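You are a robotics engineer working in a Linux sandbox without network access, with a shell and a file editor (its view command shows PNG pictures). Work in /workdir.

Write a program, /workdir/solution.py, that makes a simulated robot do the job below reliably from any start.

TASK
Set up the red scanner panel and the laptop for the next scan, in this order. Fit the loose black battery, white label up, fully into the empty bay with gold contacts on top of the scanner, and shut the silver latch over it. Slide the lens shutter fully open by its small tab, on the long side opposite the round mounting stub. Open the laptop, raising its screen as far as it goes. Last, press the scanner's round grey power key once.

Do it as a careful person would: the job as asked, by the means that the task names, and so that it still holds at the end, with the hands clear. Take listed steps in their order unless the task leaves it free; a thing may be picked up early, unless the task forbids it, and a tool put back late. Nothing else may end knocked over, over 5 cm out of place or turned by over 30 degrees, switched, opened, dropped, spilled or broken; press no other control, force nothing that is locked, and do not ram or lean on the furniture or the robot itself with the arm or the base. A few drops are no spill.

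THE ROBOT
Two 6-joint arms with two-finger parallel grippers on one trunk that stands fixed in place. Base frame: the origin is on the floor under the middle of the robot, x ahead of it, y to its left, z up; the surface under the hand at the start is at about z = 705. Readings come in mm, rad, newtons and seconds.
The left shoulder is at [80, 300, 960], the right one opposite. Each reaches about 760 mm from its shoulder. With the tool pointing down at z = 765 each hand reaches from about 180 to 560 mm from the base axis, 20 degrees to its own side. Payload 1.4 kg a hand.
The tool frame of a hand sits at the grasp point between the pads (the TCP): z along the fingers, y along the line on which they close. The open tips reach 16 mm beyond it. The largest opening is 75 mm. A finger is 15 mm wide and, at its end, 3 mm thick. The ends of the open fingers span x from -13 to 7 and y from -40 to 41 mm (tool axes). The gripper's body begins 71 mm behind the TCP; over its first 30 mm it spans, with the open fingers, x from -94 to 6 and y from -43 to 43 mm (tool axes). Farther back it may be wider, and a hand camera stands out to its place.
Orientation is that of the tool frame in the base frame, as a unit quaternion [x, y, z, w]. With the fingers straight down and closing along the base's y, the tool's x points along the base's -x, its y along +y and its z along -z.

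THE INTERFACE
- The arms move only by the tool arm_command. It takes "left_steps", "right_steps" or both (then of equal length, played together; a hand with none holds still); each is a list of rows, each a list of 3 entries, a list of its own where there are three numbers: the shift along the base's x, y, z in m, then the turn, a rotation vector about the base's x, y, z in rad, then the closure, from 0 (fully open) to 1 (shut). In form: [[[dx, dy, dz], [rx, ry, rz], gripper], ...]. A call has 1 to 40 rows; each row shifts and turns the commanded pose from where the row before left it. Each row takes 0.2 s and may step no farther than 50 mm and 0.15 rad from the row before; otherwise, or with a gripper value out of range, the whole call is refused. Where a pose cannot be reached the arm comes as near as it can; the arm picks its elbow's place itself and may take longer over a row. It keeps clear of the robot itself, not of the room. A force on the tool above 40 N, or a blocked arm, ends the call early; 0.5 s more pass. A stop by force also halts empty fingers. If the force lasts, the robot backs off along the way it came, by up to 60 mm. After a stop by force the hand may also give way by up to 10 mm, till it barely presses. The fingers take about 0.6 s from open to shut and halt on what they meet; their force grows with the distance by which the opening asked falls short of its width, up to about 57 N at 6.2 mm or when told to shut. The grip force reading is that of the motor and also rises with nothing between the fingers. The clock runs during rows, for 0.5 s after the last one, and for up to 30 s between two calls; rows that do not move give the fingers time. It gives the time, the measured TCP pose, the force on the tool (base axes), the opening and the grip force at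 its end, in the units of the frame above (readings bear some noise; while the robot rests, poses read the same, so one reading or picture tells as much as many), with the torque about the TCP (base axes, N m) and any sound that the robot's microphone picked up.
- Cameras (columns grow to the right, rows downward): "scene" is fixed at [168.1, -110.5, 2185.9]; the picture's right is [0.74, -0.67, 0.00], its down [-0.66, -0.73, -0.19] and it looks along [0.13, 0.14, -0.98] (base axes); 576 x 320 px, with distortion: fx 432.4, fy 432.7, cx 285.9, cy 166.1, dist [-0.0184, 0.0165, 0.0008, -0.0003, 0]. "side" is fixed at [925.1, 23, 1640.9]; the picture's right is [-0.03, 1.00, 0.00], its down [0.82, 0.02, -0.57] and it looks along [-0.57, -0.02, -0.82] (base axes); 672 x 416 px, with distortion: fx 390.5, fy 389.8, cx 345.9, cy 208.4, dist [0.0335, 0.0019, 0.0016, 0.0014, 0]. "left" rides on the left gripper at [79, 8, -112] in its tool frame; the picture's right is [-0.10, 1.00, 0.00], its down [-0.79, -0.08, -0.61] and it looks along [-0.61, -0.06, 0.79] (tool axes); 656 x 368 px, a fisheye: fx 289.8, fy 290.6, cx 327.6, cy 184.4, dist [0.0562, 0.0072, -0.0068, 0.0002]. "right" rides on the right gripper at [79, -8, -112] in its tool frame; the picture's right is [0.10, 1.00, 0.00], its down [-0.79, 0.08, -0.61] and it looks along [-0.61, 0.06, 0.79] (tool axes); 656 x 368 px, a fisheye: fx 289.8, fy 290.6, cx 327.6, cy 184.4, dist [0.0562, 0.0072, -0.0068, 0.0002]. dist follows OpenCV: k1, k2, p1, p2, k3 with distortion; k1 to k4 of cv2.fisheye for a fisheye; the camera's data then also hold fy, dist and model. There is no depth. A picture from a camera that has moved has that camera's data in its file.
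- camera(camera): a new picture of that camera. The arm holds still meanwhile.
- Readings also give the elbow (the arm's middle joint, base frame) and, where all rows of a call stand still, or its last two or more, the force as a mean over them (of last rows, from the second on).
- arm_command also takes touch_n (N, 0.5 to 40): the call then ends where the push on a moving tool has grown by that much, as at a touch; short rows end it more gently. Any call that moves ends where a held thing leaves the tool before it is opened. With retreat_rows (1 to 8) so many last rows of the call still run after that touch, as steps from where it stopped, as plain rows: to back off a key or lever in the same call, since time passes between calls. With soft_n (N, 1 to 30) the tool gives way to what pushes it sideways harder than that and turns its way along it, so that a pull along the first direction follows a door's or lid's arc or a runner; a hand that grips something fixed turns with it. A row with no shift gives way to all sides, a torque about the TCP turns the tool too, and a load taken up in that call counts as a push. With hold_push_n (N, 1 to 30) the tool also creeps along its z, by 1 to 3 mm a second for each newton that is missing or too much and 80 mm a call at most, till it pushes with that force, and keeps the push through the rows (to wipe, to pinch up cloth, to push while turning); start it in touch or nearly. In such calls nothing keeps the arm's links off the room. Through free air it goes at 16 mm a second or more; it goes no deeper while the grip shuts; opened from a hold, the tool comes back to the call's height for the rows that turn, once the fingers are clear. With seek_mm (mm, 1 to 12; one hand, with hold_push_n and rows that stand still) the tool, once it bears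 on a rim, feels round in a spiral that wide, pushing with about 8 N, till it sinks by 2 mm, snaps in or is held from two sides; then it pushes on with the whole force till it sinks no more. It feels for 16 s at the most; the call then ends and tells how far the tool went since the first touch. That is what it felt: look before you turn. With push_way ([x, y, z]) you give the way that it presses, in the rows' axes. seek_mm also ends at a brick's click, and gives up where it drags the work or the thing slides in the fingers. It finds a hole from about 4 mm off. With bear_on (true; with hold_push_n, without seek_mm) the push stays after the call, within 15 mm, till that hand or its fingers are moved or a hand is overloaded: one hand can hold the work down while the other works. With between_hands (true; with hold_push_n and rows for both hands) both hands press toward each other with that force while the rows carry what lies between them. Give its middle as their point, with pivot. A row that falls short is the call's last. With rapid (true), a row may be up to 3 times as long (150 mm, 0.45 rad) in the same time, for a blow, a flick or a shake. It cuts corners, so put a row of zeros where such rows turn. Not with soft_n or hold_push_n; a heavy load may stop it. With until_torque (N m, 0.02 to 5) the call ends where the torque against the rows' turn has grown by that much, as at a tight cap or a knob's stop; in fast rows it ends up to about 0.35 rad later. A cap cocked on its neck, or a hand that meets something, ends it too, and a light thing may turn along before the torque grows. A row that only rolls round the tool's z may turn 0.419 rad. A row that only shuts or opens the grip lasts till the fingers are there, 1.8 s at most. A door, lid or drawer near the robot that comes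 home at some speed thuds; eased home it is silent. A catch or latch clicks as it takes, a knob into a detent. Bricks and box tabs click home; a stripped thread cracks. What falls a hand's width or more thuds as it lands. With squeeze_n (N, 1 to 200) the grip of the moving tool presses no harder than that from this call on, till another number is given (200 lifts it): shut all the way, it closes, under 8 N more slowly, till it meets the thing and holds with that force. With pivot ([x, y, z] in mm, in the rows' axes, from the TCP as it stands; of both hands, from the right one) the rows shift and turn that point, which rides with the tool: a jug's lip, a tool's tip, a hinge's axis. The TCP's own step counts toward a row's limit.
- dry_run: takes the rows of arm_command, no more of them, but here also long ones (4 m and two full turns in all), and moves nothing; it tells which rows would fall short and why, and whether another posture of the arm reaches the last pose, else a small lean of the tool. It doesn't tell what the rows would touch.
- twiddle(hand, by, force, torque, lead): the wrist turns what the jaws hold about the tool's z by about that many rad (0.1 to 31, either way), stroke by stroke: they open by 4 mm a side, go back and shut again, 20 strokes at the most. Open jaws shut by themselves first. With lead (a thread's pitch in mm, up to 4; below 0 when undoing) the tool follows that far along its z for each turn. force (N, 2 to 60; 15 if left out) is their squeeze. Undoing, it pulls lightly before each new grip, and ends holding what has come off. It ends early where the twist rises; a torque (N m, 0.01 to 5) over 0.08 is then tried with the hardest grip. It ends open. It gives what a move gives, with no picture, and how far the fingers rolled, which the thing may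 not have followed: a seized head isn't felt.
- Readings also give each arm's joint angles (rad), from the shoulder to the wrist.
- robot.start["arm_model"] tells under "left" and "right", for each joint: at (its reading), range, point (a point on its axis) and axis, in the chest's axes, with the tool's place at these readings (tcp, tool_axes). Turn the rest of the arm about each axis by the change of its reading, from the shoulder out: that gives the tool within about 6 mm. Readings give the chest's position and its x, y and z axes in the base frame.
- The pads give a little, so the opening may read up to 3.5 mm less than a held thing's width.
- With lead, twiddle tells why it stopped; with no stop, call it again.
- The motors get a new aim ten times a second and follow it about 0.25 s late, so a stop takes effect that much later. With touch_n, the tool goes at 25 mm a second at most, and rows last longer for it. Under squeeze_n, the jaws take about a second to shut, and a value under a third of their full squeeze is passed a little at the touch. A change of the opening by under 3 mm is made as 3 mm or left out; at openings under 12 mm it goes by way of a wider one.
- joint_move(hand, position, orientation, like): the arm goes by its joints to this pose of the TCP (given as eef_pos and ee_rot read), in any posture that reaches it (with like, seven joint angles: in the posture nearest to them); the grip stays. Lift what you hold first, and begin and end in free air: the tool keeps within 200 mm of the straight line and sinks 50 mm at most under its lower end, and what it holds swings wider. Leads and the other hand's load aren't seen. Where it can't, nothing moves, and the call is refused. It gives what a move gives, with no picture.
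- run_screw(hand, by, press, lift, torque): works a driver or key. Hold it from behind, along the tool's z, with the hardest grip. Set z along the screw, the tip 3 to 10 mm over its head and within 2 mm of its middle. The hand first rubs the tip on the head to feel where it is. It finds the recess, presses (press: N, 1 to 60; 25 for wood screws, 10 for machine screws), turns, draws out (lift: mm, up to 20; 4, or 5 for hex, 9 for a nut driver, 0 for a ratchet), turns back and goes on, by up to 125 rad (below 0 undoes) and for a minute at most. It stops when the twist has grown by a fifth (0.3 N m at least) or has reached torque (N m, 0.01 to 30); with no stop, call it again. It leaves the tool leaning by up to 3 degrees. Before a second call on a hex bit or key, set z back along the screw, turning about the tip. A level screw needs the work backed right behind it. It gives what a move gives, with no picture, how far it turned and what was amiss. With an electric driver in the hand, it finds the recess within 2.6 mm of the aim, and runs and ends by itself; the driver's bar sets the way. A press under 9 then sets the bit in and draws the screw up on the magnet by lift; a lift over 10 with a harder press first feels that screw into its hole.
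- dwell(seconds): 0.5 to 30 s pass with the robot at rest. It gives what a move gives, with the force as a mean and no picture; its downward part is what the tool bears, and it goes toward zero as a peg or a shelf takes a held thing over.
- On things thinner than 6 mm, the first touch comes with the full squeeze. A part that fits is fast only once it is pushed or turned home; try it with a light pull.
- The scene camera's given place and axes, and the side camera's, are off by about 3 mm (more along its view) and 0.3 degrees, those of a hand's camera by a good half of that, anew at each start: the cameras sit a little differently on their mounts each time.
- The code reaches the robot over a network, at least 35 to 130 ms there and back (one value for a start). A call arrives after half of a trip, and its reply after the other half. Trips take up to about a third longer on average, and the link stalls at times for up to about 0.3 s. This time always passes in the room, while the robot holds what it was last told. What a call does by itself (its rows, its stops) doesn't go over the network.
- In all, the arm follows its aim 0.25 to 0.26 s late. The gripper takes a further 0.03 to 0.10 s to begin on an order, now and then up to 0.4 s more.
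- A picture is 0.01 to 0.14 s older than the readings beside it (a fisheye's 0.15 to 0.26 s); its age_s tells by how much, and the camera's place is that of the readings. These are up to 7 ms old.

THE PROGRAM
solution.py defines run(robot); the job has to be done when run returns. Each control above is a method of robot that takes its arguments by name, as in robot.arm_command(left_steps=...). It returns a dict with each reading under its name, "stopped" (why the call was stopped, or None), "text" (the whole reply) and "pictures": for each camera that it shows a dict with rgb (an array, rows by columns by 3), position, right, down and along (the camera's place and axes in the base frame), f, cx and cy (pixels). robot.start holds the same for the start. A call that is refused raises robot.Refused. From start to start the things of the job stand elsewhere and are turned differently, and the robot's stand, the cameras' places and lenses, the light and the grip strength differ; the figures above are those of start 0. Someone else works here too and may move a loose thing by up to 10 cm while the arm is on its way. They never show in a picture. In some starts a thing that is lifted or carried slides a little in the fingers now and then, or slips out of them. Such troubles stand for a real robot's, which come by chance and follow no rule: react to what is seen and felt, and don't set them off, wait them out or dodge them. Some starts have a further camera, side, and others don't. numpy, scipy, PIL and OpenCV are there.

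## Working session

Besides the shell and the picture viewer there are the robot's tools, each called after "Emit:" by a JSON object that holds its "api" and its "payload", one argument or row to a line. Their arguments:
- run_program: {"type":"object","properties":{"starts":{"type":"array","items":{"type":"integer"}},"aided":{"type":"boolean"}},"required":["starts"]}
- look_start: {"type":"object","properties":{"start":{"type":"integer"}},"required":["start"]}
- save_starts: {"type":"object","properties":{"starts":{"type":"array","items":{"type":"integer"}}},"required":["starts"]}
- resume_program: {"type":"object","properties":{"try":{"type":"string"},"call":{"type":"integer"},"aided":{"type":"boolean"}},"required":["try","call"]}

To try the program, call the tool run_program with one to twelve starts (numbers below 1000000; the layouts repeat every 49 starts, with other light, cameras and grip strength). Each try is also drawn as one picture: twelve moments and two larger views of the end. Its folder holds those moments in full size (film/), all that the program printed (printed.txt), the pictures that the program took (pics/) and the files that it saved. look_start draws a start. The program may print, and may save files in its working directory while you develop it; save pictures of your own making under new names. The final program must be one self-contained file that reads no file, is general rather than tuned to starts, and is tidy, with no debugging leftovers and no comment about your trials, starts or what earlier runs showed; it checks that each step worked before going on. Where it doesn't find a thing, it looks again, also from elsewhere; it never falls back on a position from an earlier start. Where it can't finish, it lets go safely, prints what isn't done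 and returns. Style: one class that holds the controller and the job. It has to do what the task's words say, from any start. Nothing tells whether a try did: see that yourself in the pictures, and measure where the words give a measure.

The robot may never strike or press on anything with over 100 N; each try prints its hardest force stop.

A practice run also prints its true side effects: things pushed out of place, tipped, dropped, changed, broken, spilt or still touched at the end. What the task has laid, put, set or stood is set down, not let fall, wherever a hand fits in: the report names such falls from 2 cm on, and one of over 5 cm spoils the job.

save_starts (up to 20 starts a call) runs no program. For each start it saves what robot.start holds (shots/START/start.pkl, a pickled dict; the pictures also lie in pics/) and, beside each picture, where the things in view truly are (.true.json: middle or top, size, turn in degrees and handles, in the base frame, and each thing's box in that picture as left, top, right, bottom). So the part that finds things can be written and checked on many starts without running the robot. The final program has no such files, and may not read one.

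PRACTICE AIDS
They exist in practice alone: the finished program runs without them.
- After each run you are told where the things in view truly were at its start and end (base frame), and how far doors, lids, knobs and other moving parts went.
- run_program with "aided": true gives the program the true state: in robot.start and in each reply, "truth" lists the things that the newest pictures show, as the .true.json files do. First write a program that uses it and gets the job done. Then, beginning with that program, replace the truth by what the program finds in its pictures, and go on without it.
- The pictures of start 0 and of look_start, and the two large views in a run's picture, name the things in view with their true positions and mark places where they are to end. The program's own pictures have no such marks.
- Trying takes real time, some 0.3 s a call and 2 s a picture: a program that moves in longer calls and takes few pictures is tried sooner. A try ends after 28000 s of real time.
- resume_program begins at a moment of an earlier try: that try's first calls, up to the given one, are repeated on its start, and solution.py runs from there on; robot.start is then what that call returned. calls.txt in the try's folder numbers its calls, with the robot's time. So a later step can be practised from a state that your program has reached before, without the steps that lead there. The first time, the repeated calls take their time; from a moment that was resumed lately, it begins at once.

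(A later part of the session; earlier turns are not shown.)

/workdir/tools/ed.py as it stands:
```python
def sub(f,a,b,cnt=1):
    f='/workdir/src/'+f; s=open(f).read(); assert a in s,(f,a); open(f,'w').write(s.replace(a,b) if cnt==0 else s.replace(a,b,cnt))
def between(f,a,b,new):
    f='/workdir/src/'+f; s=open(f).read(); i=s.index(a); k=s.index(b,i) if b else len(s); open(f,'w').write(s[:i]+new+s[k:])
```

```bash
cd /workdir; tools/lg 042_start255 042_start283 042_start269 042_start248 042_start285 042_start293 042_start257 042_start265 042_start262 | cut -c1-420
```

```text
/workdir/runs/042_start255;  see 6 left ('scanner',) 0.45 9 False; pick right pitch 0 [ 0 0 28] ;  see 8 right ('label',) 0.83 30 False; pick right pitch -10 [ 0 -10 29] ;  see 9 right ('label',) 0.83 30 False;  see 10 right ('label',) 0.83 30 False;  see 12 right ('label',) 0.75 24 False; pick left pitch 10 [ 0 0 29] ; DONE fit the battery t117; latch 90 t150; DONE shut the latch t150; shutter 36.0 t189; DONE open t
lid 30.4 laptop [718.3 165.4 705.3 0 0 -87.5] t194; 
drag laptop left [-180 -217.9] load [-14 -14 7.9] to [-51.5 -60.5 0 0 0 9.2] t194;  see 32 left ('screen',) 0.00 0 False; 
dragged [-49.6 -52.8 -0.3 -0 -0 10 ]; from home [-49.6 -52.8 -0.3 -0 -0 10 ] t251; 
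stroke left [30 99] [ -62 -242 -7 -63.7 -25.8 13.4] t251; 
lid 96.5 laptop [658.3 211.6 704.4 -0 0 -77.6] t297; 
stroke left [ 96 133] [-186 -110 -4.4 -8.5 -7.5 -1.4] t297;  !! left 317.3 the arm was blocked (hand on something outside);  !! left 321.6 the arm was blocked (hand on something outside); 
lid 128.7 laptop [660.8 214.3 704.2 -0 0 -78.5] t334; 
drag laptop left [-179.3 -299.8] load [ 9 17 0] to [36.1 56.2 0 0 0 -9.4] t334; 
dragged [21.9 55.8 -0.1 0 -0 -8.7]; from home [-39.9 8.2 -1.2 -0 -0 0.3] t373; DONE open the laptop t373; display 72 [0.12 0.14 0.3 ] t389; DONE press the power key t389; 
All is done.; 

/workdir/runs/042_start283;  see 6 left ('scanner',) 0.00 0 False; pick left pitch -30 [ 0 0 28] ; DONE fit the battery t52; latch 92 t87; DONE shut the latch t87; shutter 33.5 t131; DONE open the shutter t131;  see 24 side ('laptop',) 0.59 22 False; 
lid 30.8 laptop [721.4 162.8 705.3 -0 0 -87.5] t136; 
drag laptop left [-180 -217] load [ 7 -12.2 5.6] to [ 27.5 -35.3 0 0 0 15.8] t136;  see 25 left ('screen',) 0.00 0 False; 
dragged [ 19.4 -44.2 0.2 0 0 14.2]; from home [ 19.4 -44.2 0.2 0 0 14.2] t192; 
stroke left [30 99] [-124 -242 -6.8 -63.8 -21.8 11.3] t192; 
lid 95.6 laptop [676.2 144 705 0 0 -75 ] t240; 
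stroke left [ 96 133] [-186 -110 -4.6 16 8.5 120.6] t240;  !! left 264.6 the arm was blocked (hand on something outside);  !! left 268.6 the arm was blocked (hand on something outside);  !! left 272.8 the arm was blocked (hand on something outside); 
lid 128.7 laptop [681.9 150.2 705 0 -0 -77.1] t278; 
drag laptop left [-117.9 -299.4] load [-3.9 15.5 0 ] to [-5.6 34.2 0 0 0 -9.4] t278;  !! left 297.3 F 40 N;  !! left 308.2 F 40 N; 
dragged [-7.8 31.6 0.2 0 0 -7.7]; from home [-4.6 -5.1 -0.1 0 0 2.7] t326; DONE open the laptop t326; display 71 [0.13 0.16 0.33] t347; DONE press the power key t347; 
All is done.; 

/workdir/runs/042_start269; pick left pitch -30 [ 0 0 28] ;  see 8 left ('scanner',) 1.00 12 False;  see 9 left ('scanner',) 0.00 0 False;  see 10 left ('scanner',) 0.00 0 False; pick right pitch 0 [ 0 0 28] ; pick right pitch 10 [ 0 0 29] ; DONE fit the battery t118; latch 90 t146; DONE shut the latch t146; shutter 34.5 t178; DONE open the shutter t178;  see 38 side ('laptop',) 0.00 0 False; 
lid 30.3 laptop [532.6 557.5 704.9 0 -0 -42.4] t182; 
stroke left [ 30 113] [ -62 -242 -7.2 -62.9 -30.3 15.7] t182;  see 40 side ('laptop',) 0.00 0 False; 
lid 112.1 laptop [532.9 557.7 705 0 0 -42.5] t228; 
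stroke left [112 133] [-186 -135 -4.2 -10.5 -4.4 -176.7] t228; 
lid 128.7 laptop [531.8 558.2 705.2 0 -0 -42.6] t257; DONE open the laptop t257; display 72 [-0 0 0.01] t272; display 72 [0.01 0.02 0.17] t274; display 72 [0.09 0.12 0.23] t287; DONE press the power key t287; 
All is done.; 

/workdir/runs/042_start248;  see 6 left ('scanner',) 0.70 7 False; pick left pitch 10 [ 0 0 29] ; DONE fit the battery t51; latch 90 t83; DONE shut the latch t83; shutter 36.5 t118; DONE open the shutter t118; 
lid 30.4 laptop [ 768.2 -175 704.7 -0 -0 -132.3] t121; 
stroke right [ 30 104] [ 186 -242 -5.9 -64.6 -2.1 1.1] t121; 
lid 104.4 laptop [ 766.3 -176.2 704.5 -0 -0 -132.5] t176; 
stroke right [104 133] [ 186 -135 -3.8 -3.8 0.9 179.3] t176; 
lid 129.7 laptop [ 766.4 -177.4 704.5 -0 -0 -132.1] t202; DONE open the laptop t202; display 72 [0.12 0.13 0.28] t216; DONE press the power key t216; 
All is done.; 

/workdir/runs/042_start285;  see 6 left ('scanner',) 0.00 0 False; pick left pitch 0 [ 0 0 28] ; pick right pitch -10 [ 0 0 29] ; DONE fit the battery t97; latch 92 t130; DONE shut the latch t130; shutter 36.0 t156; DONE open the shutter t156; 
lid 30.3 laptop [722.7 174.5 705.5 0 0 -87.1] t161; 
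drag laptop left [-180 -218] load [ 0 -14.8 5.9] to [ 6.9 -49.4 0 0 0 15.9] t161;  see 29 left ('screen',) 0.00 0 False;  see 32 side ('laptop',) 0.00 0 False; 
dragged [ -2.2 -57.3 0.2 0 0 15.6]; from home [ -2.2 -57.3 0.2 0 0 15.6] t218; 
stroke left [ 30 109] [-124 -242 -6.8 -63.8 -20.2 10.4] t218;  see 34 side ('laptop',) 0.00 0 False;  see 37 side ('laptop',) 0.52 34 False; 
lid 106.9 laptop [660.9 173.5 705.4 0 0 -72.7] t268; 
stroke left [107 133] [-186 -88 -4 -8.1 -2.5 -1 ] t268;  see 39 side ('laptop',) 0.46 28 False;  see 42 side ('laptop',) 0.53 33 False; 
lid 128.1 laptop [664.1 178 705.4 0 0 -74 ] t295; 
drag laptop left [-169.5 -299.9] load [ 4.1 16.5 0 ] to [ 18 49.4 0 0 0 -12.1] t295;  !! left 316.6 F 40 N;  !! left 326.2 F 40 N;  !! left 336.0 F 40 N;  !! left 341.1 F 40 N;  !! left 352.6 F 40 N; 
dragged [ 8 46.1 -2.2 0 0 -9.4]; from home [-12.2 -5.5 -2.3 0 0 3.7] t359; DONE open the laptop t359; display 68 [0.12 0.13 0.21] t378; DONE press the power key t378; 
All is done.; 

/workdir/runs/042_start293;  see 6 left ('scanner',) 0.00 0 False; pick left pitch -10 [ 0 0 29] ; pick right pitch 0 [ 0 0 28] ; DONE fit the battery t81; latch 88 t108; DONE shut the latch t108; shutter 33.5 t136; DONE open the shutter t136;  see 28 side ('laptop',) 1.00 8 False; 
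lid 30.5 laptop [717.7 166 704.9 -0 -0 -87.3] t140; 
drag laptop left [-180 -217.6] load [ 3.7 -13.7 5.7] to [ 17.7 -41.9 0 0 0 15.9] t140;  see 29 left ('screen',) 0.00 0 False;  see 32 side ('laptop',) 0.00 0 False; 
dragged [ 10.5 -46.3 -0.1 -0 0 14 ]; from home [ 10.5 -46.3 -0.1 -0 0 14 ] t188; 
stroke left [ 30 104] [-124 -242 -6.8 -64.3 -21.8 11.4] t188;  see 34 side ('laptop',) 0.00 0 False; 
lid 101.2 laptop [668.6 154 704.3 0 0 -74.7] t233; 
stroke left [101 133] [-186 -110 -4 -3.8 -4.6 -1.1] t233; 
lid 128.9 laptop [672.8 158.5 704.1 -0 0 -76.1] t259; 
drag laptop left [-169.5 -299.9] load [ 0 15.2 0 ] to [ 3.5 36.4 0 0 0 -11.1] t259;  !! left 276.5 F 40 N;  !! left 283.6 F 40 N;  !! left 296.7 F 40 N; 
dragged [-3 39.6 0.2 0 0 -9.8]; from home [-7.7 -1.5 -0.6 0 0 1.4] t312; DONE open the laptop t312;  see 48 left ('scanner',) 1.00 12 False; display 72 [0.13 0.13 0.25] t326; DONE press the power key t326; 
All is done.; 

/workdir/runs/042_start257;  see 6 left ('scanner',) 0.00 0 False; pick left pitch 0 [ 0 0 28] ; pick left pitch 0 [ 0 0 28] ; DONE fit the battery t76; latch 92 t106; DONE shut the latch t106; shutter 34.0 t137; DONE open the shutter t137; 
lid 30.2 laptop [710.6 218.6 705.1 -0 0 -87.2] t142; 
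drag laptop left [-180 -218.2] load [ 7 -12.2 5.6] to [ 27.4 -35.2 0 0 0 15.8] t142;  see 28 left ('screen',) 0.00 0 False; 
dragged [ 19.9 -41.3 -0.8 0 -0 13.5]; from home [ 19.9 -41.3 -0.8 0 -0 13.5] t188; 
stroke left [30 99] [ -62 -242 -6.9 -63.8 -22.2 11.5] t188; 
lid 97.5 laptop [664.9 196.8 703.3 -0 0 -74.3] t233; 
stroke left [ 98 133] [-186 -110 -4.1 -7.5 -4.3 -0.9] t233;  !! left 259.5 the arm was blocked (hand on something outside);  !! left 263.6 the arm was blocked (hand on something outside);  !! left 267.9 the arm was blocked (hand on something outside);  !! left 272.2 the arm was blocked (hand on something outside); 
lid 128.8 laptop [668 201.2 703.1 -0 0 -75.7] t278; 
drag laptop left [-113.9 -297] load [-3.9 15.5 0 ] to [ -6 40 0 0 0 -11] t278; 
dragged [-8.1 30.1 -0.3 0 0 -8.3]; from home [-0.8 -9.7 -2.3 -0 0 3.2] t317; DONE open the laptop t317; display 69 [0.1 0.12 0.24] t347; DONE press the power key t347; 
All is done.; 

/workdir/runs/042_start265;  see 6 left ('scanner',) 0.00 0 False; pick right pitch -20 [ 0 10 29] ;  see 8 right ('scanner',) 0.00 0 False;  see 9 right ('scanner',) 0.00 0 False;  see 10 right ('scanner',) 0.00 0 False; pick right pitch -10 [ 0 0 29] ; DONE fit the battery t94; latch 92 t127; DONE shut the latch t127; shutter 35.0 t153; DONE open the shutter t153; 
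lid 30.2 laptop [714.2 165.4 705 -0 -0 -87.8] t156; 
drag laptop left [-180 -218.2] load [ 7 -12.2 5.6] to [ 27.4 -35.2 0 0 0 15.8] t156;  see 31 left ('screen',) 0.00 0 False; 
dragged [ 19.2 -43.1 0 -0 0 13.7]; from home [ 19.2 -43.1 0 -0 0 13.7] t213; 
stroke left [ 30 104] [-124 -242 -6.9 -63.7 -22.7 11.7] t213; 
lid 102.8 laptop [667.2 144.9 705.1 0 -0 -75.2] t259; 
stroke left [103 133] [-186 -110 -4 -2.2 -5 -1.2] t259; 
lid 129.6 laptop [669.7 148.1 705.2 0 -0 -76.2] t285; 
drag laptop left [-117.5 -299.9] load [-3.9 15.5 0 ] to [ -6 40 0 0 0 -11] t285;  !! left 298.2 F 40 N; 
dragged [-10.7 39.5 0.1 -0 0 -9.7]; from home [-5.4 -2.8 0.3 0 0 1.9] t322; DONE open the laptop t322; display 63 [0.12 0.18 0.33] t342; DONE press the power key t342; 
All is done.; 

/workdir/runs/042_start262; pick right pitch -10 [ 0 0 29] ; 
drag scanner left [142.4 11] load [13.2 -4.8 5.6] to [105.5 -62.5 0 0 0 -21.3] t46;  see 13 left ('scanner',) 0.00 0 False; shutter 1.0 t127; 
dragged [100.7 -58.5 0.6 0.1 0 -22.6]; from home [100.7 -58.5 0.6 0.1 0 -22.6] t127; pick right pitch 0 [ 0 0 28] ;  see 18 right ('label',) 0.31 11 False; pick right pitch 0 [ 0 0 28] ; DONE fit the battery t177; latch 90 t210; DONE shut the latch t210; shutter 34.5 t239; DONE open the shutter t239; 
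lid 30.0 laptop [375.7 269.8 706.2 0 0 2.4] t243; 
stroke right [30 99] [-186 -242 -7 -63.7 -25.9 13.5] t243; 
lid 97.5 laptop [375.7 270.3 706.4 -0 -0 2.2] t289; 
stroke left [ 97 133] [-124 -242 -5.5 -21.2 -18.3 -144.4] t289; 
lid 129.5 laptop [377.2 272.5 706.2 -0 -0 2.3] t334; DONE open the laptop t334; display 64 [0.08 0.1 0.19] t347; DONE press the power key t347; 
drag scanner right [142.4 45.5] load [-10.5 6 0 ] to [-80.3 22.2 0 0 0 29.2] t347;  see 50 right ('scanner',) 0.00 0 False; shutter 35.0 t398; 
dragged [-74.7 18.7 -0.7 -0.1 0.2 28.9]; from home [ 39.2 -10.7 -1.3 -0.3 -0.4 6.2] t398; 
drag scanner right [ 139.2 -136] load [-10 0 0] to [-26.5 3.3 0 0 0 -14 ] t398; shutter 35.0 t431; 
dragged [-29.8 -1.5 0 -0 0.1 -10.8]; from home [ 9.7 -15.4 -1.5 -0.3 -0.4 -4.7] t431; 
All is done.; 
```

```bash
cd /workdir; tools/pr 042_start269 300 | tail -22; for r in 255 283 248 285 293 257 265 262; do echo $r; tools/pr 042_start$r 300 | grep -A4 "^key [0-9]" ; done; tail -22 runs/042_start269/calls.txt | cut -c1-200
```

```text
lid 128.7 laptop [531.8 558.2 705.2   0.   -0.  -42.6] t257
DONE open the laptop t257
  see 49 left ('scanner',) 1.00 53 True
  see 50 left ('scanner',) 1.00 45 True
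key 16 l t266 err [-3.9  0.5  8.9] [ 0.4  0.9 -0.2] F [-0.7, 0.0, -2.2] w 0.0 38.8
  HEARD 269.0 click
key l t269 err [ 1.6  1.5 -0.6] [ 0.3 -0.3  0.1] F [2.9, -1.3, 6.4] w 0.0 38.7
key l t270 err [-35.7  18.6  81.2] [2.6 4.4 0.2] F [1.3, -0.2, 0.3] w 0.0 39.6
  see 51 left ('scanner',) 1.00 88 True
display 72 [-0.    0.    0.01] t272
  see 52 left ('scanner',) 0.98 98 True
display 72 [0.01 0.02 0.17] t274
  see 53 left ('scanner',) 1.00 58 True
  see 54 left ('scanner',) 1.00 45 True
key 16 l t282 err [-0.9  0.8 10.9] [0.  0.1 0. ] F [-5.5, 2.6, -1.3] w 0.0 39.8
  HEARD 284.2 click
key l t284 err [ 1.   0.2 -0. ] [ 0.2 -0.2  0.1] F [-5.5, 2.8, 5.0] w 0.0 39.6
key l t286 err [-36.6  14.6  80.4] [2.1 4.9 0.1] F [-3.7, 1.9, -1.6] w 0.0 39.2
  see 55 left ('scanner',) 1.00 87 True
display 72 [0.09 0.12 0.23] t287
DONE press the power key t287
All is done.
255
key 0 l t384 err [ 0.5 -0.  12.8] [ 0.  -0.1  0.1] F [-0.4, -0.2, 2.0] w 0.0 44.2
  HEARD 385.9 click
key l t386 err [0.5 1.6 0.3] [0.  0.1 0.1] F [-1.8, 3.2, 7.6] w 0.0 44.8
key l t387 err [-17.7  28.4  89. ] [ 3.   1.7 -0. ] F [0.3, -2.0, 0.3] w 0.0 44.4
  see 52 left ('scanner',) 0.99 105 True
283
key 0 r t340 err [-0.3  0.3 11.5] [0.  0.3 0. ] F [-0.8, -0.7, -2.3] w 0.0 39.8
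  HEARD 342.2 click
key r t342 err [ 0.6 -0.9  0.4] [-0.2 -0.2 -0. ] F [3.7, 1.3, 11.2] w 0.0 40.1
key r t344 err [-19.9 -14.7 104. ] [-0.9  0.1 -0.1] F [-2.4, 0.2, 0.0] w 0.0 40.4
  see 45 right ('scanner',) 1.00 99 True
248
key 0 r t210 err [ 1.8  1.1 11.1] [ 0.2 -0.4  0.1] F [1.5, 0.9, 0.5] w 0.0 43.5
  HEARD 212.5 click
key r t212 err [0.6 0.2 3.4] [ 0.1  0.  -0.1] F [-5.1, -3.5, 7.7] w 0.0 43.4
key r t214 err [-23.8 -25.2  86.7] [-3.4  2.6 -0. ] F [1.2, 0.6, 0.4] w 0.0 43.6
  see 37 right ('scanner',) 1.00 86 True
285
key 0 r t372 err [-0.7  1.  12.1] [ 0.4 -0.2  0.3] F [-0.8, 0.2, 2.6] w 0.0 39.2
  HEARD 373.8 click
key r t374 err [ 0.2 -0.6  2.3] [-0.2  0.  -0.2] F [-1.8, -0.3, 9.1] w 0.0 39.6
key r t375 err [-22.1  -3.3  97.2] [-0.5  0.8 -0.4] F [-0.3, -2.1, 0.6] w 0.0 38.9
  see 49 right ('scanner',) 1.00 49 True
293
key 0 l t320 err [-0.1  0.7 11.4] [0.1 0.3 0.2] F [-1.6, 0.4, 1.0] w 0.0 0.0
  HEARD 321.8 click
key l t322 err [ 0.2 -0.4  1.7] [-0.  -0.3 -0.1] F [0.7, -1.5, 7.4] w 0.0 0.0
key l t323 err [ -8.3  29.5 107.2] [ 1.3 -0.6 -0.2] F [-1.8, 1.6, 0.8] w 0.0 0.0
  see 49 left ('scanner',) 0.98 84 True
257
key 0 r t341 err [ 1.5 -0.1 12.1] [ 0.2 -0.2 -0.1] F [-0.8, 0.2, 1.9] w 0.0 40.6
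  HEARD 342.9 click
key r t343 err [ 0.9 -0.4  3.4] [-0.2 -0.1  0.1] F [-0.2, -1.2, 10.9] w 0.0 40.6
key r t344 err [-18.6  -8.6 105.4] [-0.3  0.2  0.1] F [-2.7, -1.3, 0.0] w 0.0 40.3
  see 49 right ('scanner',) 1.00 52 True
265
key 0 r t336 err [ 2.3  0.6 11.4] [ 0.2 -0.2 -0.2] F [-5.9, -2.3, -0.1] w 0.0 45.3
  HEARD 337.7 click
key r t338 err [ 0.2 -0.5  0. ] [-0.  -0.1 -0.1] F [1.2, 0.0, 7.1] w 0.0 45.7
key r t339 err [-22.6 -13.   94. ] [-1.4  1.5  0. ] F [0.9, 0.9, 0.3] w 0.0 44.9
  see 51 right ('scanner',) 1.00 38 True
262
key 16 l t341 err [ 1.3  0.1 11.6] [ 0.  -0.2 -0.2] F [8.8, -3.5, 0.9] w 0.0 36.6
  HEARD 343.9 click
key l t344 err [-0.4 -0.3  0.9] [-0.   0.   0.2] F [-6.2, 3.2, 6.9] w 0.0 35.6
key l t345 err [-38.7  19.1  79.3] [2.3 5.2 0.2] F [-0.6, 0.6, -0.1] w 0.0 36.5
  see 49 left ('scanner',) 1.00 34 True
215 266.3 s arm_command
216 269.0 s arm_command
217 270.4 s arm_command
218 272.1 s arm_command
219 272.1 s camera
220 273.6 s arm_command
221 273.6 s camera
222 275.7 s arm_command
223 275.8 s camera
224 277.4 s arm_command
225 278.5 s arm_command
226 278.6 s camera
227 279.8 s arm_command
228 280.8 s arm_command
229 281.7 s arm_command
230 284.2 s arm_command
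231 285.6 s arm_command
232 287.2 s arm_command
233 287.3 s camera
234 291.5 s arm_command
235 291.6 s camera
236 291.6 s camera
```

```bash
cd /workdir; ls exp; grep -l "key" exp/*.py
```

```text
all.py
e1.py
e10.py
e11.py
e12.py
e13.py
e14.py
e15.py
e16.py
e2.py
e3.py
e4.py
e5.py
e6.py
e7.py
e8.py
e9.py
exp/e1.py
exp/e10.py
exp/e12.py
exp/e14.py
exp/e15.py
exp/e7.py
```

```bash
cd /workdir; for r in runs/0[2-4]*; do n=$(basename $r); o=$(tools/pr $n 200 2>/dev/null | grep "^key [0-9]\|^display" | awk '{ if ($1=="key") printf "K%s%s ", $2, $3; else printf "%s ", ($4+0>0.045 || $5+0>0.06)?"ON":"off"}'); [ -n "$o" ] && echo "$n $o"; done
```

```text
020_start14 ON ON 
021_start17 ON 
021_start29 off off off off off off 
022_start1 ON 
022_start2 ON 
022_start22 ON 
022_start38 ON 
022_start5 ON 
026_start34 ON 
026_start5 ON 
027_start108 ON 
027_start67 ON 
027_start78 ON off off off off off 
027_start96 ON off ON off ON ON 
028_start127 ON 
028_start132 ON 
028_start134 ON off ON off ON 
028_start145 ON 
029_start134 K2.0s ON K2.0s ON off K1.8s ON K2.4s ON K2.4s ON off K2.8s ON off K2.8s ON K3.2s ON K3.4s ON off K2.4s ON K2.2s ON 
030_start134 K2.7s ON off K2.8s ON off K3.1s ON K3.4s ON off K4.0s ON off K4.2s ON off K2.8s ON K3.0s ON K3.6s ON K3.4s ON off K4.0s ON off K4.2s ON off K6.2s ON off K5.8s ON 
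032_start134 K1.3s ON off K2.2s ON off K2.6s ON K2.8s ON off K3.2s ON K2.8s ON K1.4s ON K2.2s ON K2.0s ON off K2.2s ON K2.4s ON off K1.4s ON K3.5s ON off K2.6s ON K2.6s ON K2.2s ON 
039_start164 K16l ON 
039_start174 K0r ON 
039_start176 K16r ON 
039_start183 K16r ON 
039_start194 K16l ON 
040_start204 K16r ON off K16r ON off K16r ON 
040_start223 K0r ON 
040_start225 K16r ON 
040_start243 K16l ON 
042_start248 K0r ON 
042_start255 K0l ON 
042_start257 K0r ON 
042_start262 K16l ON 
042_start265 K0r ON 
042_start269 K16l off ON K16l ON 
042_start283 K0r ON 
042_start285 K0r ON 
042_start293 K0l ON 
```

```bash
cd /workdir; tools/pr 040_start204 200 | grep -A30 "DONE open the laptop" | cut -c1-150; cat exp/e14.py; cat exp/e15.py; ls runs | tail -50
```

```text
DONE open the laptop t259
  see 45 right ('scanner',) 0.83 49 True
  see 46 right ('scanner',) 0.80 44 True
key 16 r t272 err [-0.8 -0.2 12.3] [-0.2  0.3  0.2] F [-6.4, 0.8, 0.3] w 0.0 42.2
  HEARD 274.1 click
key r t274 err [ 0.2 -1.8 -5. ] [-0.2  0.1 -0.4] F [2.0, 0.4, 5.3] w 0.0 42.0
key r t275 err [-38.2   2.8  77.7] [ 0.1  5.6 -0.4] F [-4.0, 0.3, -0.8] w 0.0 42.4
  see 47 right ('scanner',) 0.98 81 True
display 72 [0.01 0.02 0.09] t277
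  see 48 right ('scanner',) 0.98 85 True
display 72 [0.01 0.02 0.05] t278
  see 49 right ('scanner',) 0.85 50 True
  see 50 right ('scanner',) 0.80 44 True
key 16 r t285 err [ 0.7 -0.6 11. ] [-0.2 -0.2  0.1] F [11.9, -1.6, -1.8] w 0.0 42.8
  HEARD 287.6 click
key r t288 err [-1.5 -1.8 -4.2] [-0.3  0.3 -0.2] F [-1.6, -1.0, 5.5] w 0.0 42.1
key r t289 err [-42.1   0.8  81. ] [ 0.1  5.4 -0.1] F [-0.3, -0.5, 0.3] w 0.0 42.7
  see 51 right ('scanner',) 0.98 83 True
display 72 [0.01 0.02 0.11] t291
  see 52 right ('scanner',) 0.98 86 True
display 72 [0.01 0.02 0.05] t292
  see 53 right ('scanner',) 0.88 52 True
  see 54 right ('scanner',) 0.80 44 True
key 16 r t300 err [ 1.8 -2.1 13.4] [-0.3 -0.4 -0.1] F [1.4, -0.1, 1.6] w 0.0 42.8
  HEARD 303.0 click
key r t303 err [-1.2 -0.5 -4.4] [-0.1  0.7 -0. ] F [-6.4, 0.6, 4.9] w 0.0 42.8
key r t304 err [-42.6   2.7  80. ] [0.5 6.  0. ] F [-4.5, 0.5, -0.5] w 0.0 42.3
  see 55 right ('scanner',) 0.98 82 True
display 72 [0.11 0.12 0.31] t306
DONE press the power key t306
drag scanner right hold [-137.2    5.    44.8   98.3   68.8   43.9] load [12.9 -4.9  0. ] to [ 82.2 -18.2   0.    0.    0.   17. ] t306
def run(robot): resumed(robot, '028_start134', 219.1, job)
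def job(j):
    hand, pose = j.plan_key()
    j.closure[hand] = 1.0
    def peek():
        view = ScanSetup.look(j, hand); ScanSetup.correct(j, view, 'scanner')
        pixels = project(view, carry(inverse(j.camera_frame(view)) @ j.frame('scanner'), DISPLAY))
        blue = -sample(view['planes'][GOLD], pixels)[sample(view['free'], pixels) > 0.9]
        assert len(blue) > 10
        return np.median(blue) > 0.06
    def settle(pose, within, n):
        for _ in range(n):
            if j.miss(hand, pose) > within: j.play(hand, j.aims(hand, [pose]), 10, still=2)
    j.travel(hand, j.frame('scanner') @ shift(z=45) @ pose, 0)
    settle(j.frame('scanner') @ shift(z=22) @ pose, 1.5, 3)
    lit = peek()
    for way in '1234' * 8:
        down = j.frame('scanner') @ shift(z=-2) @ pose
        hover = j.wanted_joints(hand, shift(z=35) @ down)
        settle(shift(z=9) @ down, 1.5, 3)
        up, j.heard = j.give(hand, UP), ''
        if way in '23':
            j.move(hand, shift(z=5) @ down, pace=4)
        h = (j.tool(hand) - down)[2, 3]; early = j.heard
        if way == '1':
            aims = j.aims(hand, [down]); ok = j.play(hand, aims + [aims[-1] - 4.5 * up], 4)
        if way == '2':
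            a = j.aims(hand, [down])[-1]; ok = j.play(hand, [j.aim[hand]], still=0, then=[a - 3 * up, a - 5 * up, a - 5 * up], rapid=True)
        if way == '3':
            a = j.aims(hand, [down])[-1]; ok = j.play(hand, [j.aim[hand]], still=0, then=[a - f * up for f in (1, 2.5, 4, 5, 5)])
        if way == '4':
            aims = j.aims(hand, [shift(z=2) @ down]); ok = j.play(hand, aims, 4, still=0, then=[aims[-1] - f * up for f in (1, 3, 5, 5)])
        mid = peek(); F = j.readings[hand + '_ft_force']; z = (j.tool(hand) - down)[2, 3]
        bottom = j.aim[hand]
        top = backward(hand, shift(z=135) @ forward(hand, bottom))
        ok2 = j.play(hand, [bottom], 12, still=0, then=[top, top], rapid=True)
        j.doubt('scanner', NUDGED)
        j.play(hand, [hover], 30, still=3)
        settle(shift(z=22) @ down, 2.5, 2)
        end = peek()
        print('R', way, 'h %.1f z %.1f' % (h, z), early, 'F', F, 'press', 'ok' if mid != lit else 'BAD', ok, 'release', 'ok' if mid == end else 'BAD', ok2, j.heard); lit = end
def run(robot): resumed(robot, '028_start132', 327.6, job)
def job(j):
    hand, pose = j.plan_key()
    j.closure[hand] = 1.0
    def peek():
        view = ScanSetup.look(j, hand); ScanSetup.correct(j, view, 'scanner')
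        pixels = project(view, carry(inverse(j.camera_frame(view)) @ j.frame('scanner'), DISPLAY))
        blue = -sample(view['planes'][GOLD], pixels)[sample(view['free'], pixels) > 0.9]
        for camera in ('side', 'scene'):
            if len(blue) > 5: break
            view = ScanSetup.look(j, camera)
            pixels = project(view, carry(inverse(j.camera_frame(view)) @ j.frame('scanner'), DISPLAY))
            blue = -sample(view['planes'][GOLD], pixels)[sample(view['free'], pixels) > 0.9]
            print(camera, len(blue), np.median(blue))
        return np.median(blue) > 0.06
    def settle(pose, within, n):
        for _ in range(n):
            if j.miss(hand, pose) > within: j.play(hand, j.aims(hand, [pose]), 10, still=2)
    for n, way in enumerate('53' * 16):
        if n % 16 == 0:
            scanner = j.frame('scanner')
            turns = turn('z', -heading(scanner)) @ leaning((16 if n == 0 else 28,))
            poses = touching(POWER_KEY, -UP[None], turns)
            paths = scanner @ shift(z=np.array([45, 0])) @ poses
            sl = tip_slopes(hand, np.nan_to_num(backward(hand, paths[:, 1])))
            pose = poses[j.best_path(paths, np.abs(sl[:, 3, 2] + (78 if n == 0 else 115)) / 3, 0, [hand], touch=('strip', 'scanner'), margin=2)[1], 0]
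            print('P', tip_slopes(hand, backward(hand, scanner @ pose))[:, 2].round(), pose[2, :2].round(2))
            j.travel(hand, j.frame('scanner') @ shift(z=45) @ pose, 0)
            settle(j.frame('scanner') @ shift(z=22) @ pose, 1.5, 3)
            lit = peek()
        down = j.frame('scanner') @ shift(z=-2) @ pose
        hover = j.wanted_joints(hand, shift(z=35) @ down)
        settle(shift(z=9) @ down, 1.5, 3)
        up, j.heard = j.give(hand, UP), ''
        if way in '23':
            j.move(hand, shift(z=5) @ down, pace=4)
        h = (j.tool(hand) - down)[2, 3]; early = j.heard
        if way in '15':
            aims = j.aims(hand, [down]); ok = j.play(hand, aims + [aims[-1] - 5 * up], 4 if way == '1' else 8)
        if way == '6':
            a = j.aims(hand, [down])[-1]; ok = j.play(hand, [j.aim[hand]], still=0, then=[a - 3 * up, a - 6 * up, a - 6 * up], rapid=True)
        if way == '3':
            a = j.aims(hand, [down])[-1]; ok = j.play(hand, [j.aim[hand]], still=0, then=[a - f * up for f in (1.5, 3.5, 5.5, 5.5)])
        mid = peek(); F = j.readings[hand + '_ft_force']; z = (j.tool(hand) - down)[2, 3]
        bottom, lift = j.aim[hand], 120
        top = backward(hand, shift(z=lift) @ forward(hand, bottom))
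        ok2 = j.play(hand, [bottom], 12, still=0, then=[top, top], rapid=lift > 50)
        j.doubt('scanner', NUDGED)
        j.play(hand, [hover], 30, still=3)
        settle(shift(z=22) @ down, 2.5, 2)
        end = peek()
        print('R', n // 16, way, 'h %.1f z %.1f' % (h, z), early, 'F', F[2], 'press', 'ok' if mid != lit else 'BAD', ok, 'release', lift, 'ok' if mid == end else 'BAD', ok2, j.heard); lit = end
026_start10
026_start18
026_start27
026_start34
026_start47
026_start5
027_start108
027_start66
027_start67
027_start76
027_start78
027_start96
028_start115
028_start125
028_start127
028_start132
028_start134
028_start145
029_start134
030_start134
031_start134
032_start134
033_start134
034_start134
035_start134
036_start134
037_start2
038_start132
039_start155
039_start164
039_start174
039_start176
039_start183
039_start194
040_start204
040_start213
040_start223
040_start225
040_start232
040_start243
041_start232
042_start248
042_start255
042_start257
042_start262
042_start265
042_start269
042_start283
042_start285
042_start293
```

```bash
cd /workdir; for r in 031_start134 033_start134 034_start134 035_start134 036_start134 037_start2 038_start132; do echo == $r; tools/pr $r 150 | grep "^R\|^P" | cut -c1-110 | head -34; done
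```

```text
== 031_start134
== 033_start134
RuntimeError: the right hand has met something
== 034_start134
R A steps 0 F [-7.3, -2.6, 3.1] press BAD release ok True [-11.  -1. 115.] click
R B steps 0 F [6.3, 2.6, 3.8] press ok release ok True [37. 14. 73.] click
R C steps 0 F [-9.2, -3.6, 5.0] press ok release ok True [49. 15. 45.] click
R D steps 1 F [-5.0, -2.1, 4.4] press ok release ok True [-73. -60.  85.] click
R E steps 0 F [4.7, 1.0, 3.8] press ok release ok True [ 11.   5. 101.] click
R A steps 0 F [-0.5, -0.1, 4.3] press BAD release ok True [-10.  -6. 109.] click
R B steps 0 F [-5.0, -1.9, 4.7] press BAD release BAD True [43. 12. 76.] click
RuntimeError: the right hand has met something
== 035_start134
R 1 h 9.6 z 0.7  F [-5.6, -1.7, 5.6] press ok True release ok True click
Refused: row 2 steps farther than a row can; nothing moved
== 036_start134
R 1 h 6.2 z 0.6  F [-1.0, -1.5, 6.3] press BAD True release ok True click
R 2 h 7.2 z 1.0  F [-7.0, -2.1, 7.3] press ok True release ok True click
R 3 h 5.8 z 1.2  F [-0.2, 0.7, 7.0] press ok True release ok True click
R 4 h 8.8 z 0.7  F [0.2, -0.5, 6.6] press ok True release ok True click
R 1 h 4.7 z 1.2  F [-5.0, -1.3, 5.8] press BAD True release BAD True click
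R 2 h 14.7 z 0.5  F [1.4, 0.0, 8.1] press ok True release ok True click
R 3 h 6.4 z 2.6  F [3.0, 2.0, 0.3] press BAD False release ok True click
R 4 h 11.7 z 0.5  F [3.7, 0.5, 6.1] press ok True release ok True click
R 1 h 6.5 z 0.3  F [4.2, 1.2, 6.1] press ok True release ok True click
R 2 h 4.6 z 0.9  F [-7.4, -2.3, 8.1] press ok True release ok True click
R 3 h 4.0 z 0.4  F [-10.9, -3.3, 7.7] press ok True release ok True click
R 4 h 5.3 z 0.4  F [-1.7, -0.7, 6.3] press BAD True release ok True click
R 1 h 4.7 z 0.2  F [-10.6, -3.5, 7.4] press BAD True release ok True click
R 2 h 4.8 z 0.8  F [-0.8, -0.3, 7.2] press ok True release ok True click
R 3 h 3.1 z 0.5 click F [-8.5, -3.6, 6.9] press ok True release ok True click
R 4 h 6.2 z 0.4  F [0.5, -0.2, 6.6] press BAD True release ok True click
R 1 h 9.8 z 0.6  F [-0.9, -0.8, 5.7] press ok True release ok True click
R 2 h 3.6 z 0.3 click F [1.8, 0.5, 7.1] press BAD True release ok True clickclick
R 3 h 4.3 z 1.3 click F [5.6, 2.2, 5.4] press BAD True release ok True clickclick
R 4 h 8.2 z 0.5  F [-2.5, -0.9, 5.6] press ok True release ok True click
R 1 h 9.2 z 0.6  F [0.6, 0.7, 7.2] press BAD True release ok True click
R 2 h 7.6 z 0.5  F [-3.9, -1.4, 6.9] press ok True release ok True click
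R 3 h 4.8 z 1.1  F [-3.9, -1.9, 5.8] press ok True release BAD True click
R 4 h 9.6 z 1.0  F [-0.4, -0.7, 6.7] press ok True release ok True click
R 1 h 8.7 z 0.7  F [2.5, 0.2, 7.3] press BAD True release ok True click
R 2 h 6.0 z 0.5  F [1.1, 0.2, 8.7] press BAD True release ok True click
R 3 h 5.1 z 0.4  F [-7.3, -1.5, 7.6] press ok True release ok True click
R 4 h 8.0 z 1.2  F [-1.0, 0.1, 6.5] press ok True release ok True click
R 1 h 10.1 z 0.5  F [-0.8, -0.4, 6.8] press BAD True release ok True click
R 2 h 5.7 z 0.9  F [-8.0, -3.5, 8.0] press ok True release BAD True click
R 3 h 7.1 z 0.9  F [-3.8, -0.8, 7.9] press ok True release ok True click
R 4 h 6.3 z 0.7  F [-6.9, -2.0, 6.4] press BAD True release BAD True click, click
== 037_start2
R 1 h 10.0 z 1.4  F 7.9 press ok True release 120 ok True click
R 5 h 8.9 z 1.2  F 7.5 press ok True release 120 ok True click
R 3 h 6.2 z 0.9  F 9.5 press ok True release 120 ok True click
R 6 h 8.6 z 1.4  F 8.0 press ok True release 120 ok True click
R 1 h 7.7 z 0.9  F 7.6 press ok True release 45 ok True click
R 5 h 7.4 z 1.1  F 6.4 press ok True release 45 ok True click
R 3 h 5.0 z 0.7  F 9.4 press ok True release 45 ok True click
R 6 h 8.5 z 1.8  F 0.3 press BAD False release 45 ok True click
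R 1 h 9.8 z 0.7  F 6.9 press ok True release 120 ok True click
R 5 h 10.1 z 0.8  F 8.1 press ok True release 120 ok True click
R 3 h 3.7 z 0.6  F 8.6 press ok True release 120 ok True click
R 6 h 6.6 z 0.8  F 7.8 press ok True release 120 ok True click
R 1 h 6.0 z 1.0  F 7.2 press ok True release 45 BAD True click
R 5 h 9.0 z 1.1  F 7.8 press ok True release 45 ok True click
R 3 h 4.2 z 0.8  F 8.0 press ok True release 45 ok True click
R 6 h 9.7 z 1.0  F 6.7 press ok True release 45 ok True click
R 1 h 7.7 z 1.0  F 7.5 press ok True release 120 ok True click
R 5 h 8.4 z 1.1  F 8.2 press ok True release 120 ok True click
R 3 h 5.2 z 0.7  F 9.6 press ok True release 120 ok True click
R 6 h 7.4 z 1.3  F 7.3 press ok True release 120 ok True click
R 1 h 8.1 z 1.2  F 7.1 press ok True release 45 ok True click
R 5 h 10.0 z 0.9  F 6.3 press ok True release 45 ok True click
R 3 h 6.1 z 0.5  F 8.1 press ok True release 45 ok True click
R 6 h 10.8 z 0.7  F 7.6 press ok True release 45 ok True click
R 1 h 9.8 z 1.1  F 6.8 press ok True release 120 ok True click
R 5 h 8.6 z 1.0  F 8.3 press ok True release 120 ok True click
R 3 h 5.3 z 0.8  F 9.6 press ok True release 120 ok True click
R 6 h 9.4 z 0.8  F 6.8 press ok True release 120 ok True click
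R 1 h 9.0 z 1.2  F 6.4 press ok True release 45 ok True click
R 5 h 9.6 z 1.0  F 6.3 press ok True release 45 ok True click
R 3 h 4.7 z 0.8  F 9.4 press ok True release 45 ok True click
R 6 h 9.3 z 2.4  F -0.9 press ok False release 45 ok True click
== 038_start132
P [   0. -546. -319.  -78.   33.  -12.] [-0.    0.28]
R 0 5 h 8.9 z -0.6  F 6.8 press ok True release 120 ok True click
R 0 3 h 5.4 z -0.4  F 7.3 press ok True release 120 ok True click
R 0 5 h 9.0 z -0.5  F 6.8 press ok True release 120 ok True click
R 0 3 h 4.2 z -1.3  F 7.2 press ok True release 120 ok True click
R 0 5 h 8.2 z -0.9  F 6.9 press ok True release 120 ok True click
R 0 3 h 8.4 z -1.6  F 8.8 press ok True release 120 ok True click
R 0 5 h 6.5 z -0.7  F 7.4 press ok True release 120 ok True click
R 0 3 h 3.9 z -1.2  F 6.3 press ok True release 120 ok True click
R 0 5 h 8.9 z -1.4  F 5.9 press ok True release 120 ok True click
R 0 3 h 7.5 z 3.5  F 0.1 press BAD False release 120 ok True click
R 0 5 h 8.8 z -1.1  F 6.5 press ok True release 120 ok True click
R 0 3 h 5.8 z -1.0  F 7.2 press ok True release 120 ok True click
R 0 5 h 8.0 z -0.4  F 7.3 press ok True release 120 ok True click
R 0 3 h 7.4 z -0.8  F 7.1 press ok True release 120 ok True click
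R 0 5 h 8.8 z -0.8  F 7.3 press ok True release 120 ok True click
R 0 3 h 4.9 z -1.3  F 6.9 press ok True release 120 ok True click
P [   0. -545. -339. -114.  -32.   20.] [-0.12 -0.45]
R 1 5 h 9.7 z -0.1  F 7.8 press ok True release 120 ok True click
R 1 3 h 5.4 z 0.4  F 7.5 press ok True release 120 ok True click
R 1 5 h 9.4 z 1.3  F 8.0 press ok True release 120 ok True click
R 1 3 h 5.6 z 0.5  F 8.3 press ok True release 120 ok True click
R 1 5 h 8.5 z 1.4  F 6.8 press ok True release 120 ok True click
R 1 3 h 5.4 z 0.7  F 9.2 press ok True release 120 ok True click
R 1 5 h 8.2 z 1.1  F 7.8 press ok True release 120 ok True click
R 1 3 h 3.9 z 0.8  F 8.4 press BAD True release 120 ok True click
R 1 5 h 9.5 z 1.0  F 9.0 press ok True release 120 ok True click
R 1 3 h 3.6 z 1.2 click F 9.8 press ok True release 120 ok True click
R 1 5 h 7.7 z 1.4  F 7.5 press ok True release 120 ok True click
R 1 3 h 4.5 z 1.3  F 7.2 press ok True release 120 ok True click
R 1 5 h 8.6 z 1.6  F 8.7 press BAD True release 120 BAD True click
R 1 3 h 5.5 z 1.5  F 9.1 press ok True release 120 ok True click
R 1 5 h 9.4 z 1.5  F 8.3 press ok True release 120 ok True click
R 1 3 h 3.0 z 0.9 click F 8.1 press ok True release 120 ok True click
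```

```bash
cd /workdir; cat exp/e12.py; tools/pr 031_start134 170 | grep -v "see " | head -70
```

```text
def run(robot): resumed(robot, '019_start14', 215.7, job)
def job(j):
    hand, pose = j.plan_key(); pose = j.frame('scanner') @ pose
    def tell():
        j.look(hand); j.look('scene')
        print([(k, {a: b for a, b in t.items() if a not in ('box', 'size', 'name', 'handles', 'handle')}) for k, t in j.truth.items() if 'power key' in k])
    j.settle(hand, shift(z=8) @ pose, 1.5, 3)
    for n in range(2):
        for z in (3, 1, -1, -3, -5):
            j.move(hand, shift(z=z) @ pose, pace=5, start=shift(z=z + (5 if z == 3 else 2)) @ pose); j.note('key', False, hand, pose); print(j.readings['text'][-100:].split('\n')[-1]); tell()
        j.move(hand, shift(z=45) @ j.tool(hand), pace=15, ahead=j.read_joints(hand) - j.aim[hand])
        print(j.display_lit()); tell()
        print(list(j.truth)); print(j.truth.get('red scanner panel'))
        j.travel(hand, shift(z=45) @ pose); j.settle(hand, shift(z=8) @ pose, 1.5, 3)
/workdir/runs/031_start134
hover t227.1 n43 blue -0.00 depth -0.0 Fz 0.4 z 3.4
  HEARD 228.0 click
down 0 t228.0 n45 blue 0.13 depth 1.5 Fz 2.3 z 1.4
down 1 t228.8 n42 blue 0.14 depth 1.5 Fz 4.8 z 0.4
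down 2 t229.7 n43 blue 0.14 depth 1.5 Fz 4.4 z -0.1
down 3 t230.6 n42 blue 0.14 depth 1.5 Fz 7.5 z -1.4
down 4 t231.5 n39 blue 0.15 depth 1.5 Fz 9.6 z -2.3
up 0 t232.5 n44 blue 0.14 depth 1.5 Fz 8.3 z -1.0
up 1 t233.4 n41 blue 0.15 depth 1.5 Fz 7.4 z -1.0
up 2 t234.3 n41 blue 0.15 depth 1.5 Fz 4.0 z 0.2
up 3 t235.2 n41 blue 0.14 depth 1.5 Fz 3.6 z 0.4
up 4 t236.2 n41 blue -0.00 depth 0.9 Fz -0.2 z 2.4
up 5 t237.2 n42 blue -0.00 depth -0.0 Fz -1.9 z 5.1
up 6 t238.1 n41 blue -0.00 depth -0.0 Fz -2.7 z 10.3
up 7 t239.0 n36 blue -0.00 depth -0.0 Fz -3.1 z 20.6
end t240.3 n37 blue 0.00 depth -0.0 Fz -2.0 z 54.2
hover t249.4 n44 blue -0.00 depth -0.0 Fz 2.1 z 5.5
  HEARD 250.3 click
down 0 t250.3 n44 blue 0.15 depth 1.5 Fz 2.8 z 0.3
down 1 t251.2 n45 blue 0.15 depth 1.5 Fz 5.2 z -0.3
down 2 t252.1 n44 blue 0.14 depth 1.5 Fz 5.3 z -1.1
down 3 t253.0 n45 blue 0.14 depth 1.5 Fz 7.1 z -2.1
down 4 t253.9 n44 blue 0.15 depth 1.5 Fz 9.0 z -2.4
hold t253.9 n44 blue 0.15 depth 1.5 Fz 9.0 z -2.4
hold t253.9 n44 blue 0.14 depth 1.5 Fz 9.0 z -2.4
hold t253.9 n44 blue 0.15 depth 1.5 Fz 9.0 z -2.4
hold t253.9 n44 blue 0.14 depth 1.5 Fz 9.0 z -2.4
hold t253.9 n44 blue 0.15 depth 1.5 Fz 9.0 z -2.4
hold t253.9 n44 blue 0.14 depth 1.5 Fz 9.0 z -2.4
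hold t253.9 n44 blue 0.14 depth 1.5 Fz 9.0 z -2.3
hold t253.9 n44 blue 0.15 depth 1.5 Fz 9.0 z -2.3
hold t253.9 n44 blue 0.15 depth 1.5 Fz 9.0 z -2.3
hold t253.9 n44 blue 0.15 depth 1.5 Fz 9.0 z -2.3
hold t253.9 n44 blue 0.15 depth 1.5 Fz 9.0 z -2.3
hold t253.9 n44 blue 0.15 depth 1.5 Fz 9.0 z -2.3
up 0 t258.8 n44 blue 0.15 depth 1.5 Fz 7.1 z -1.8
up 1 t259.8 n44 blue 0.15 depth 1.5 Fz 7.8 z -1.3
up 2 t260.6 n44 blue 0.16 depth 1.5 Fz 5.8 z -0.2
up 3 t261.6 n44 blue 0.16 depth 1.5 Fz 2.8 z 0.3
up 4 t262.4 n47 blue -0.00 depth 1.1 Fz 1.2 z 1.8
up 5 t263.3 n41 blue -0.00 depth -0.0 Fz -2.1 z 7.0
up 6 t264.2 n41 blue -0.00 depth -0.0 Fz -1.3 z 14.4
up 7 t265.1 n36 blue -0.00 depth -0.0 Fz -1.3 z 22.6
end t266.4 n38 blue 0.00 depth -0.0 Fz -1.2 z 53.8
hover t275.6 n43 blue -0.00 depth 0.0 Fz 0.8 z 2.6
  HEARD 276.8 click
down 0 t276.8 n42 blue 0.14 depth 1.5 Fz 5.7 z -1.0
down 1 t278.0 n44 blue 0.14 depth 1.5 Fz 6.4 z -2.2
up 0 t279.1 n43 blue 0.15 depth 1.5 Fz 4.1 z -0.9
up 1 t280.3 n41 blue -0.00 depth 1.5 Fz 2.3 z 0.5
up 2 t281.4 n41 blue 0.16 depth -0.0 Fz -2.4 z 10.1
up 3 t282.6 n30 blue 0.13 depth -0.0 Fz -2.7 z 41.3
end t283.9 n39 blue 0.13 depth -0.0 Fz -1.7 z 48.3
```

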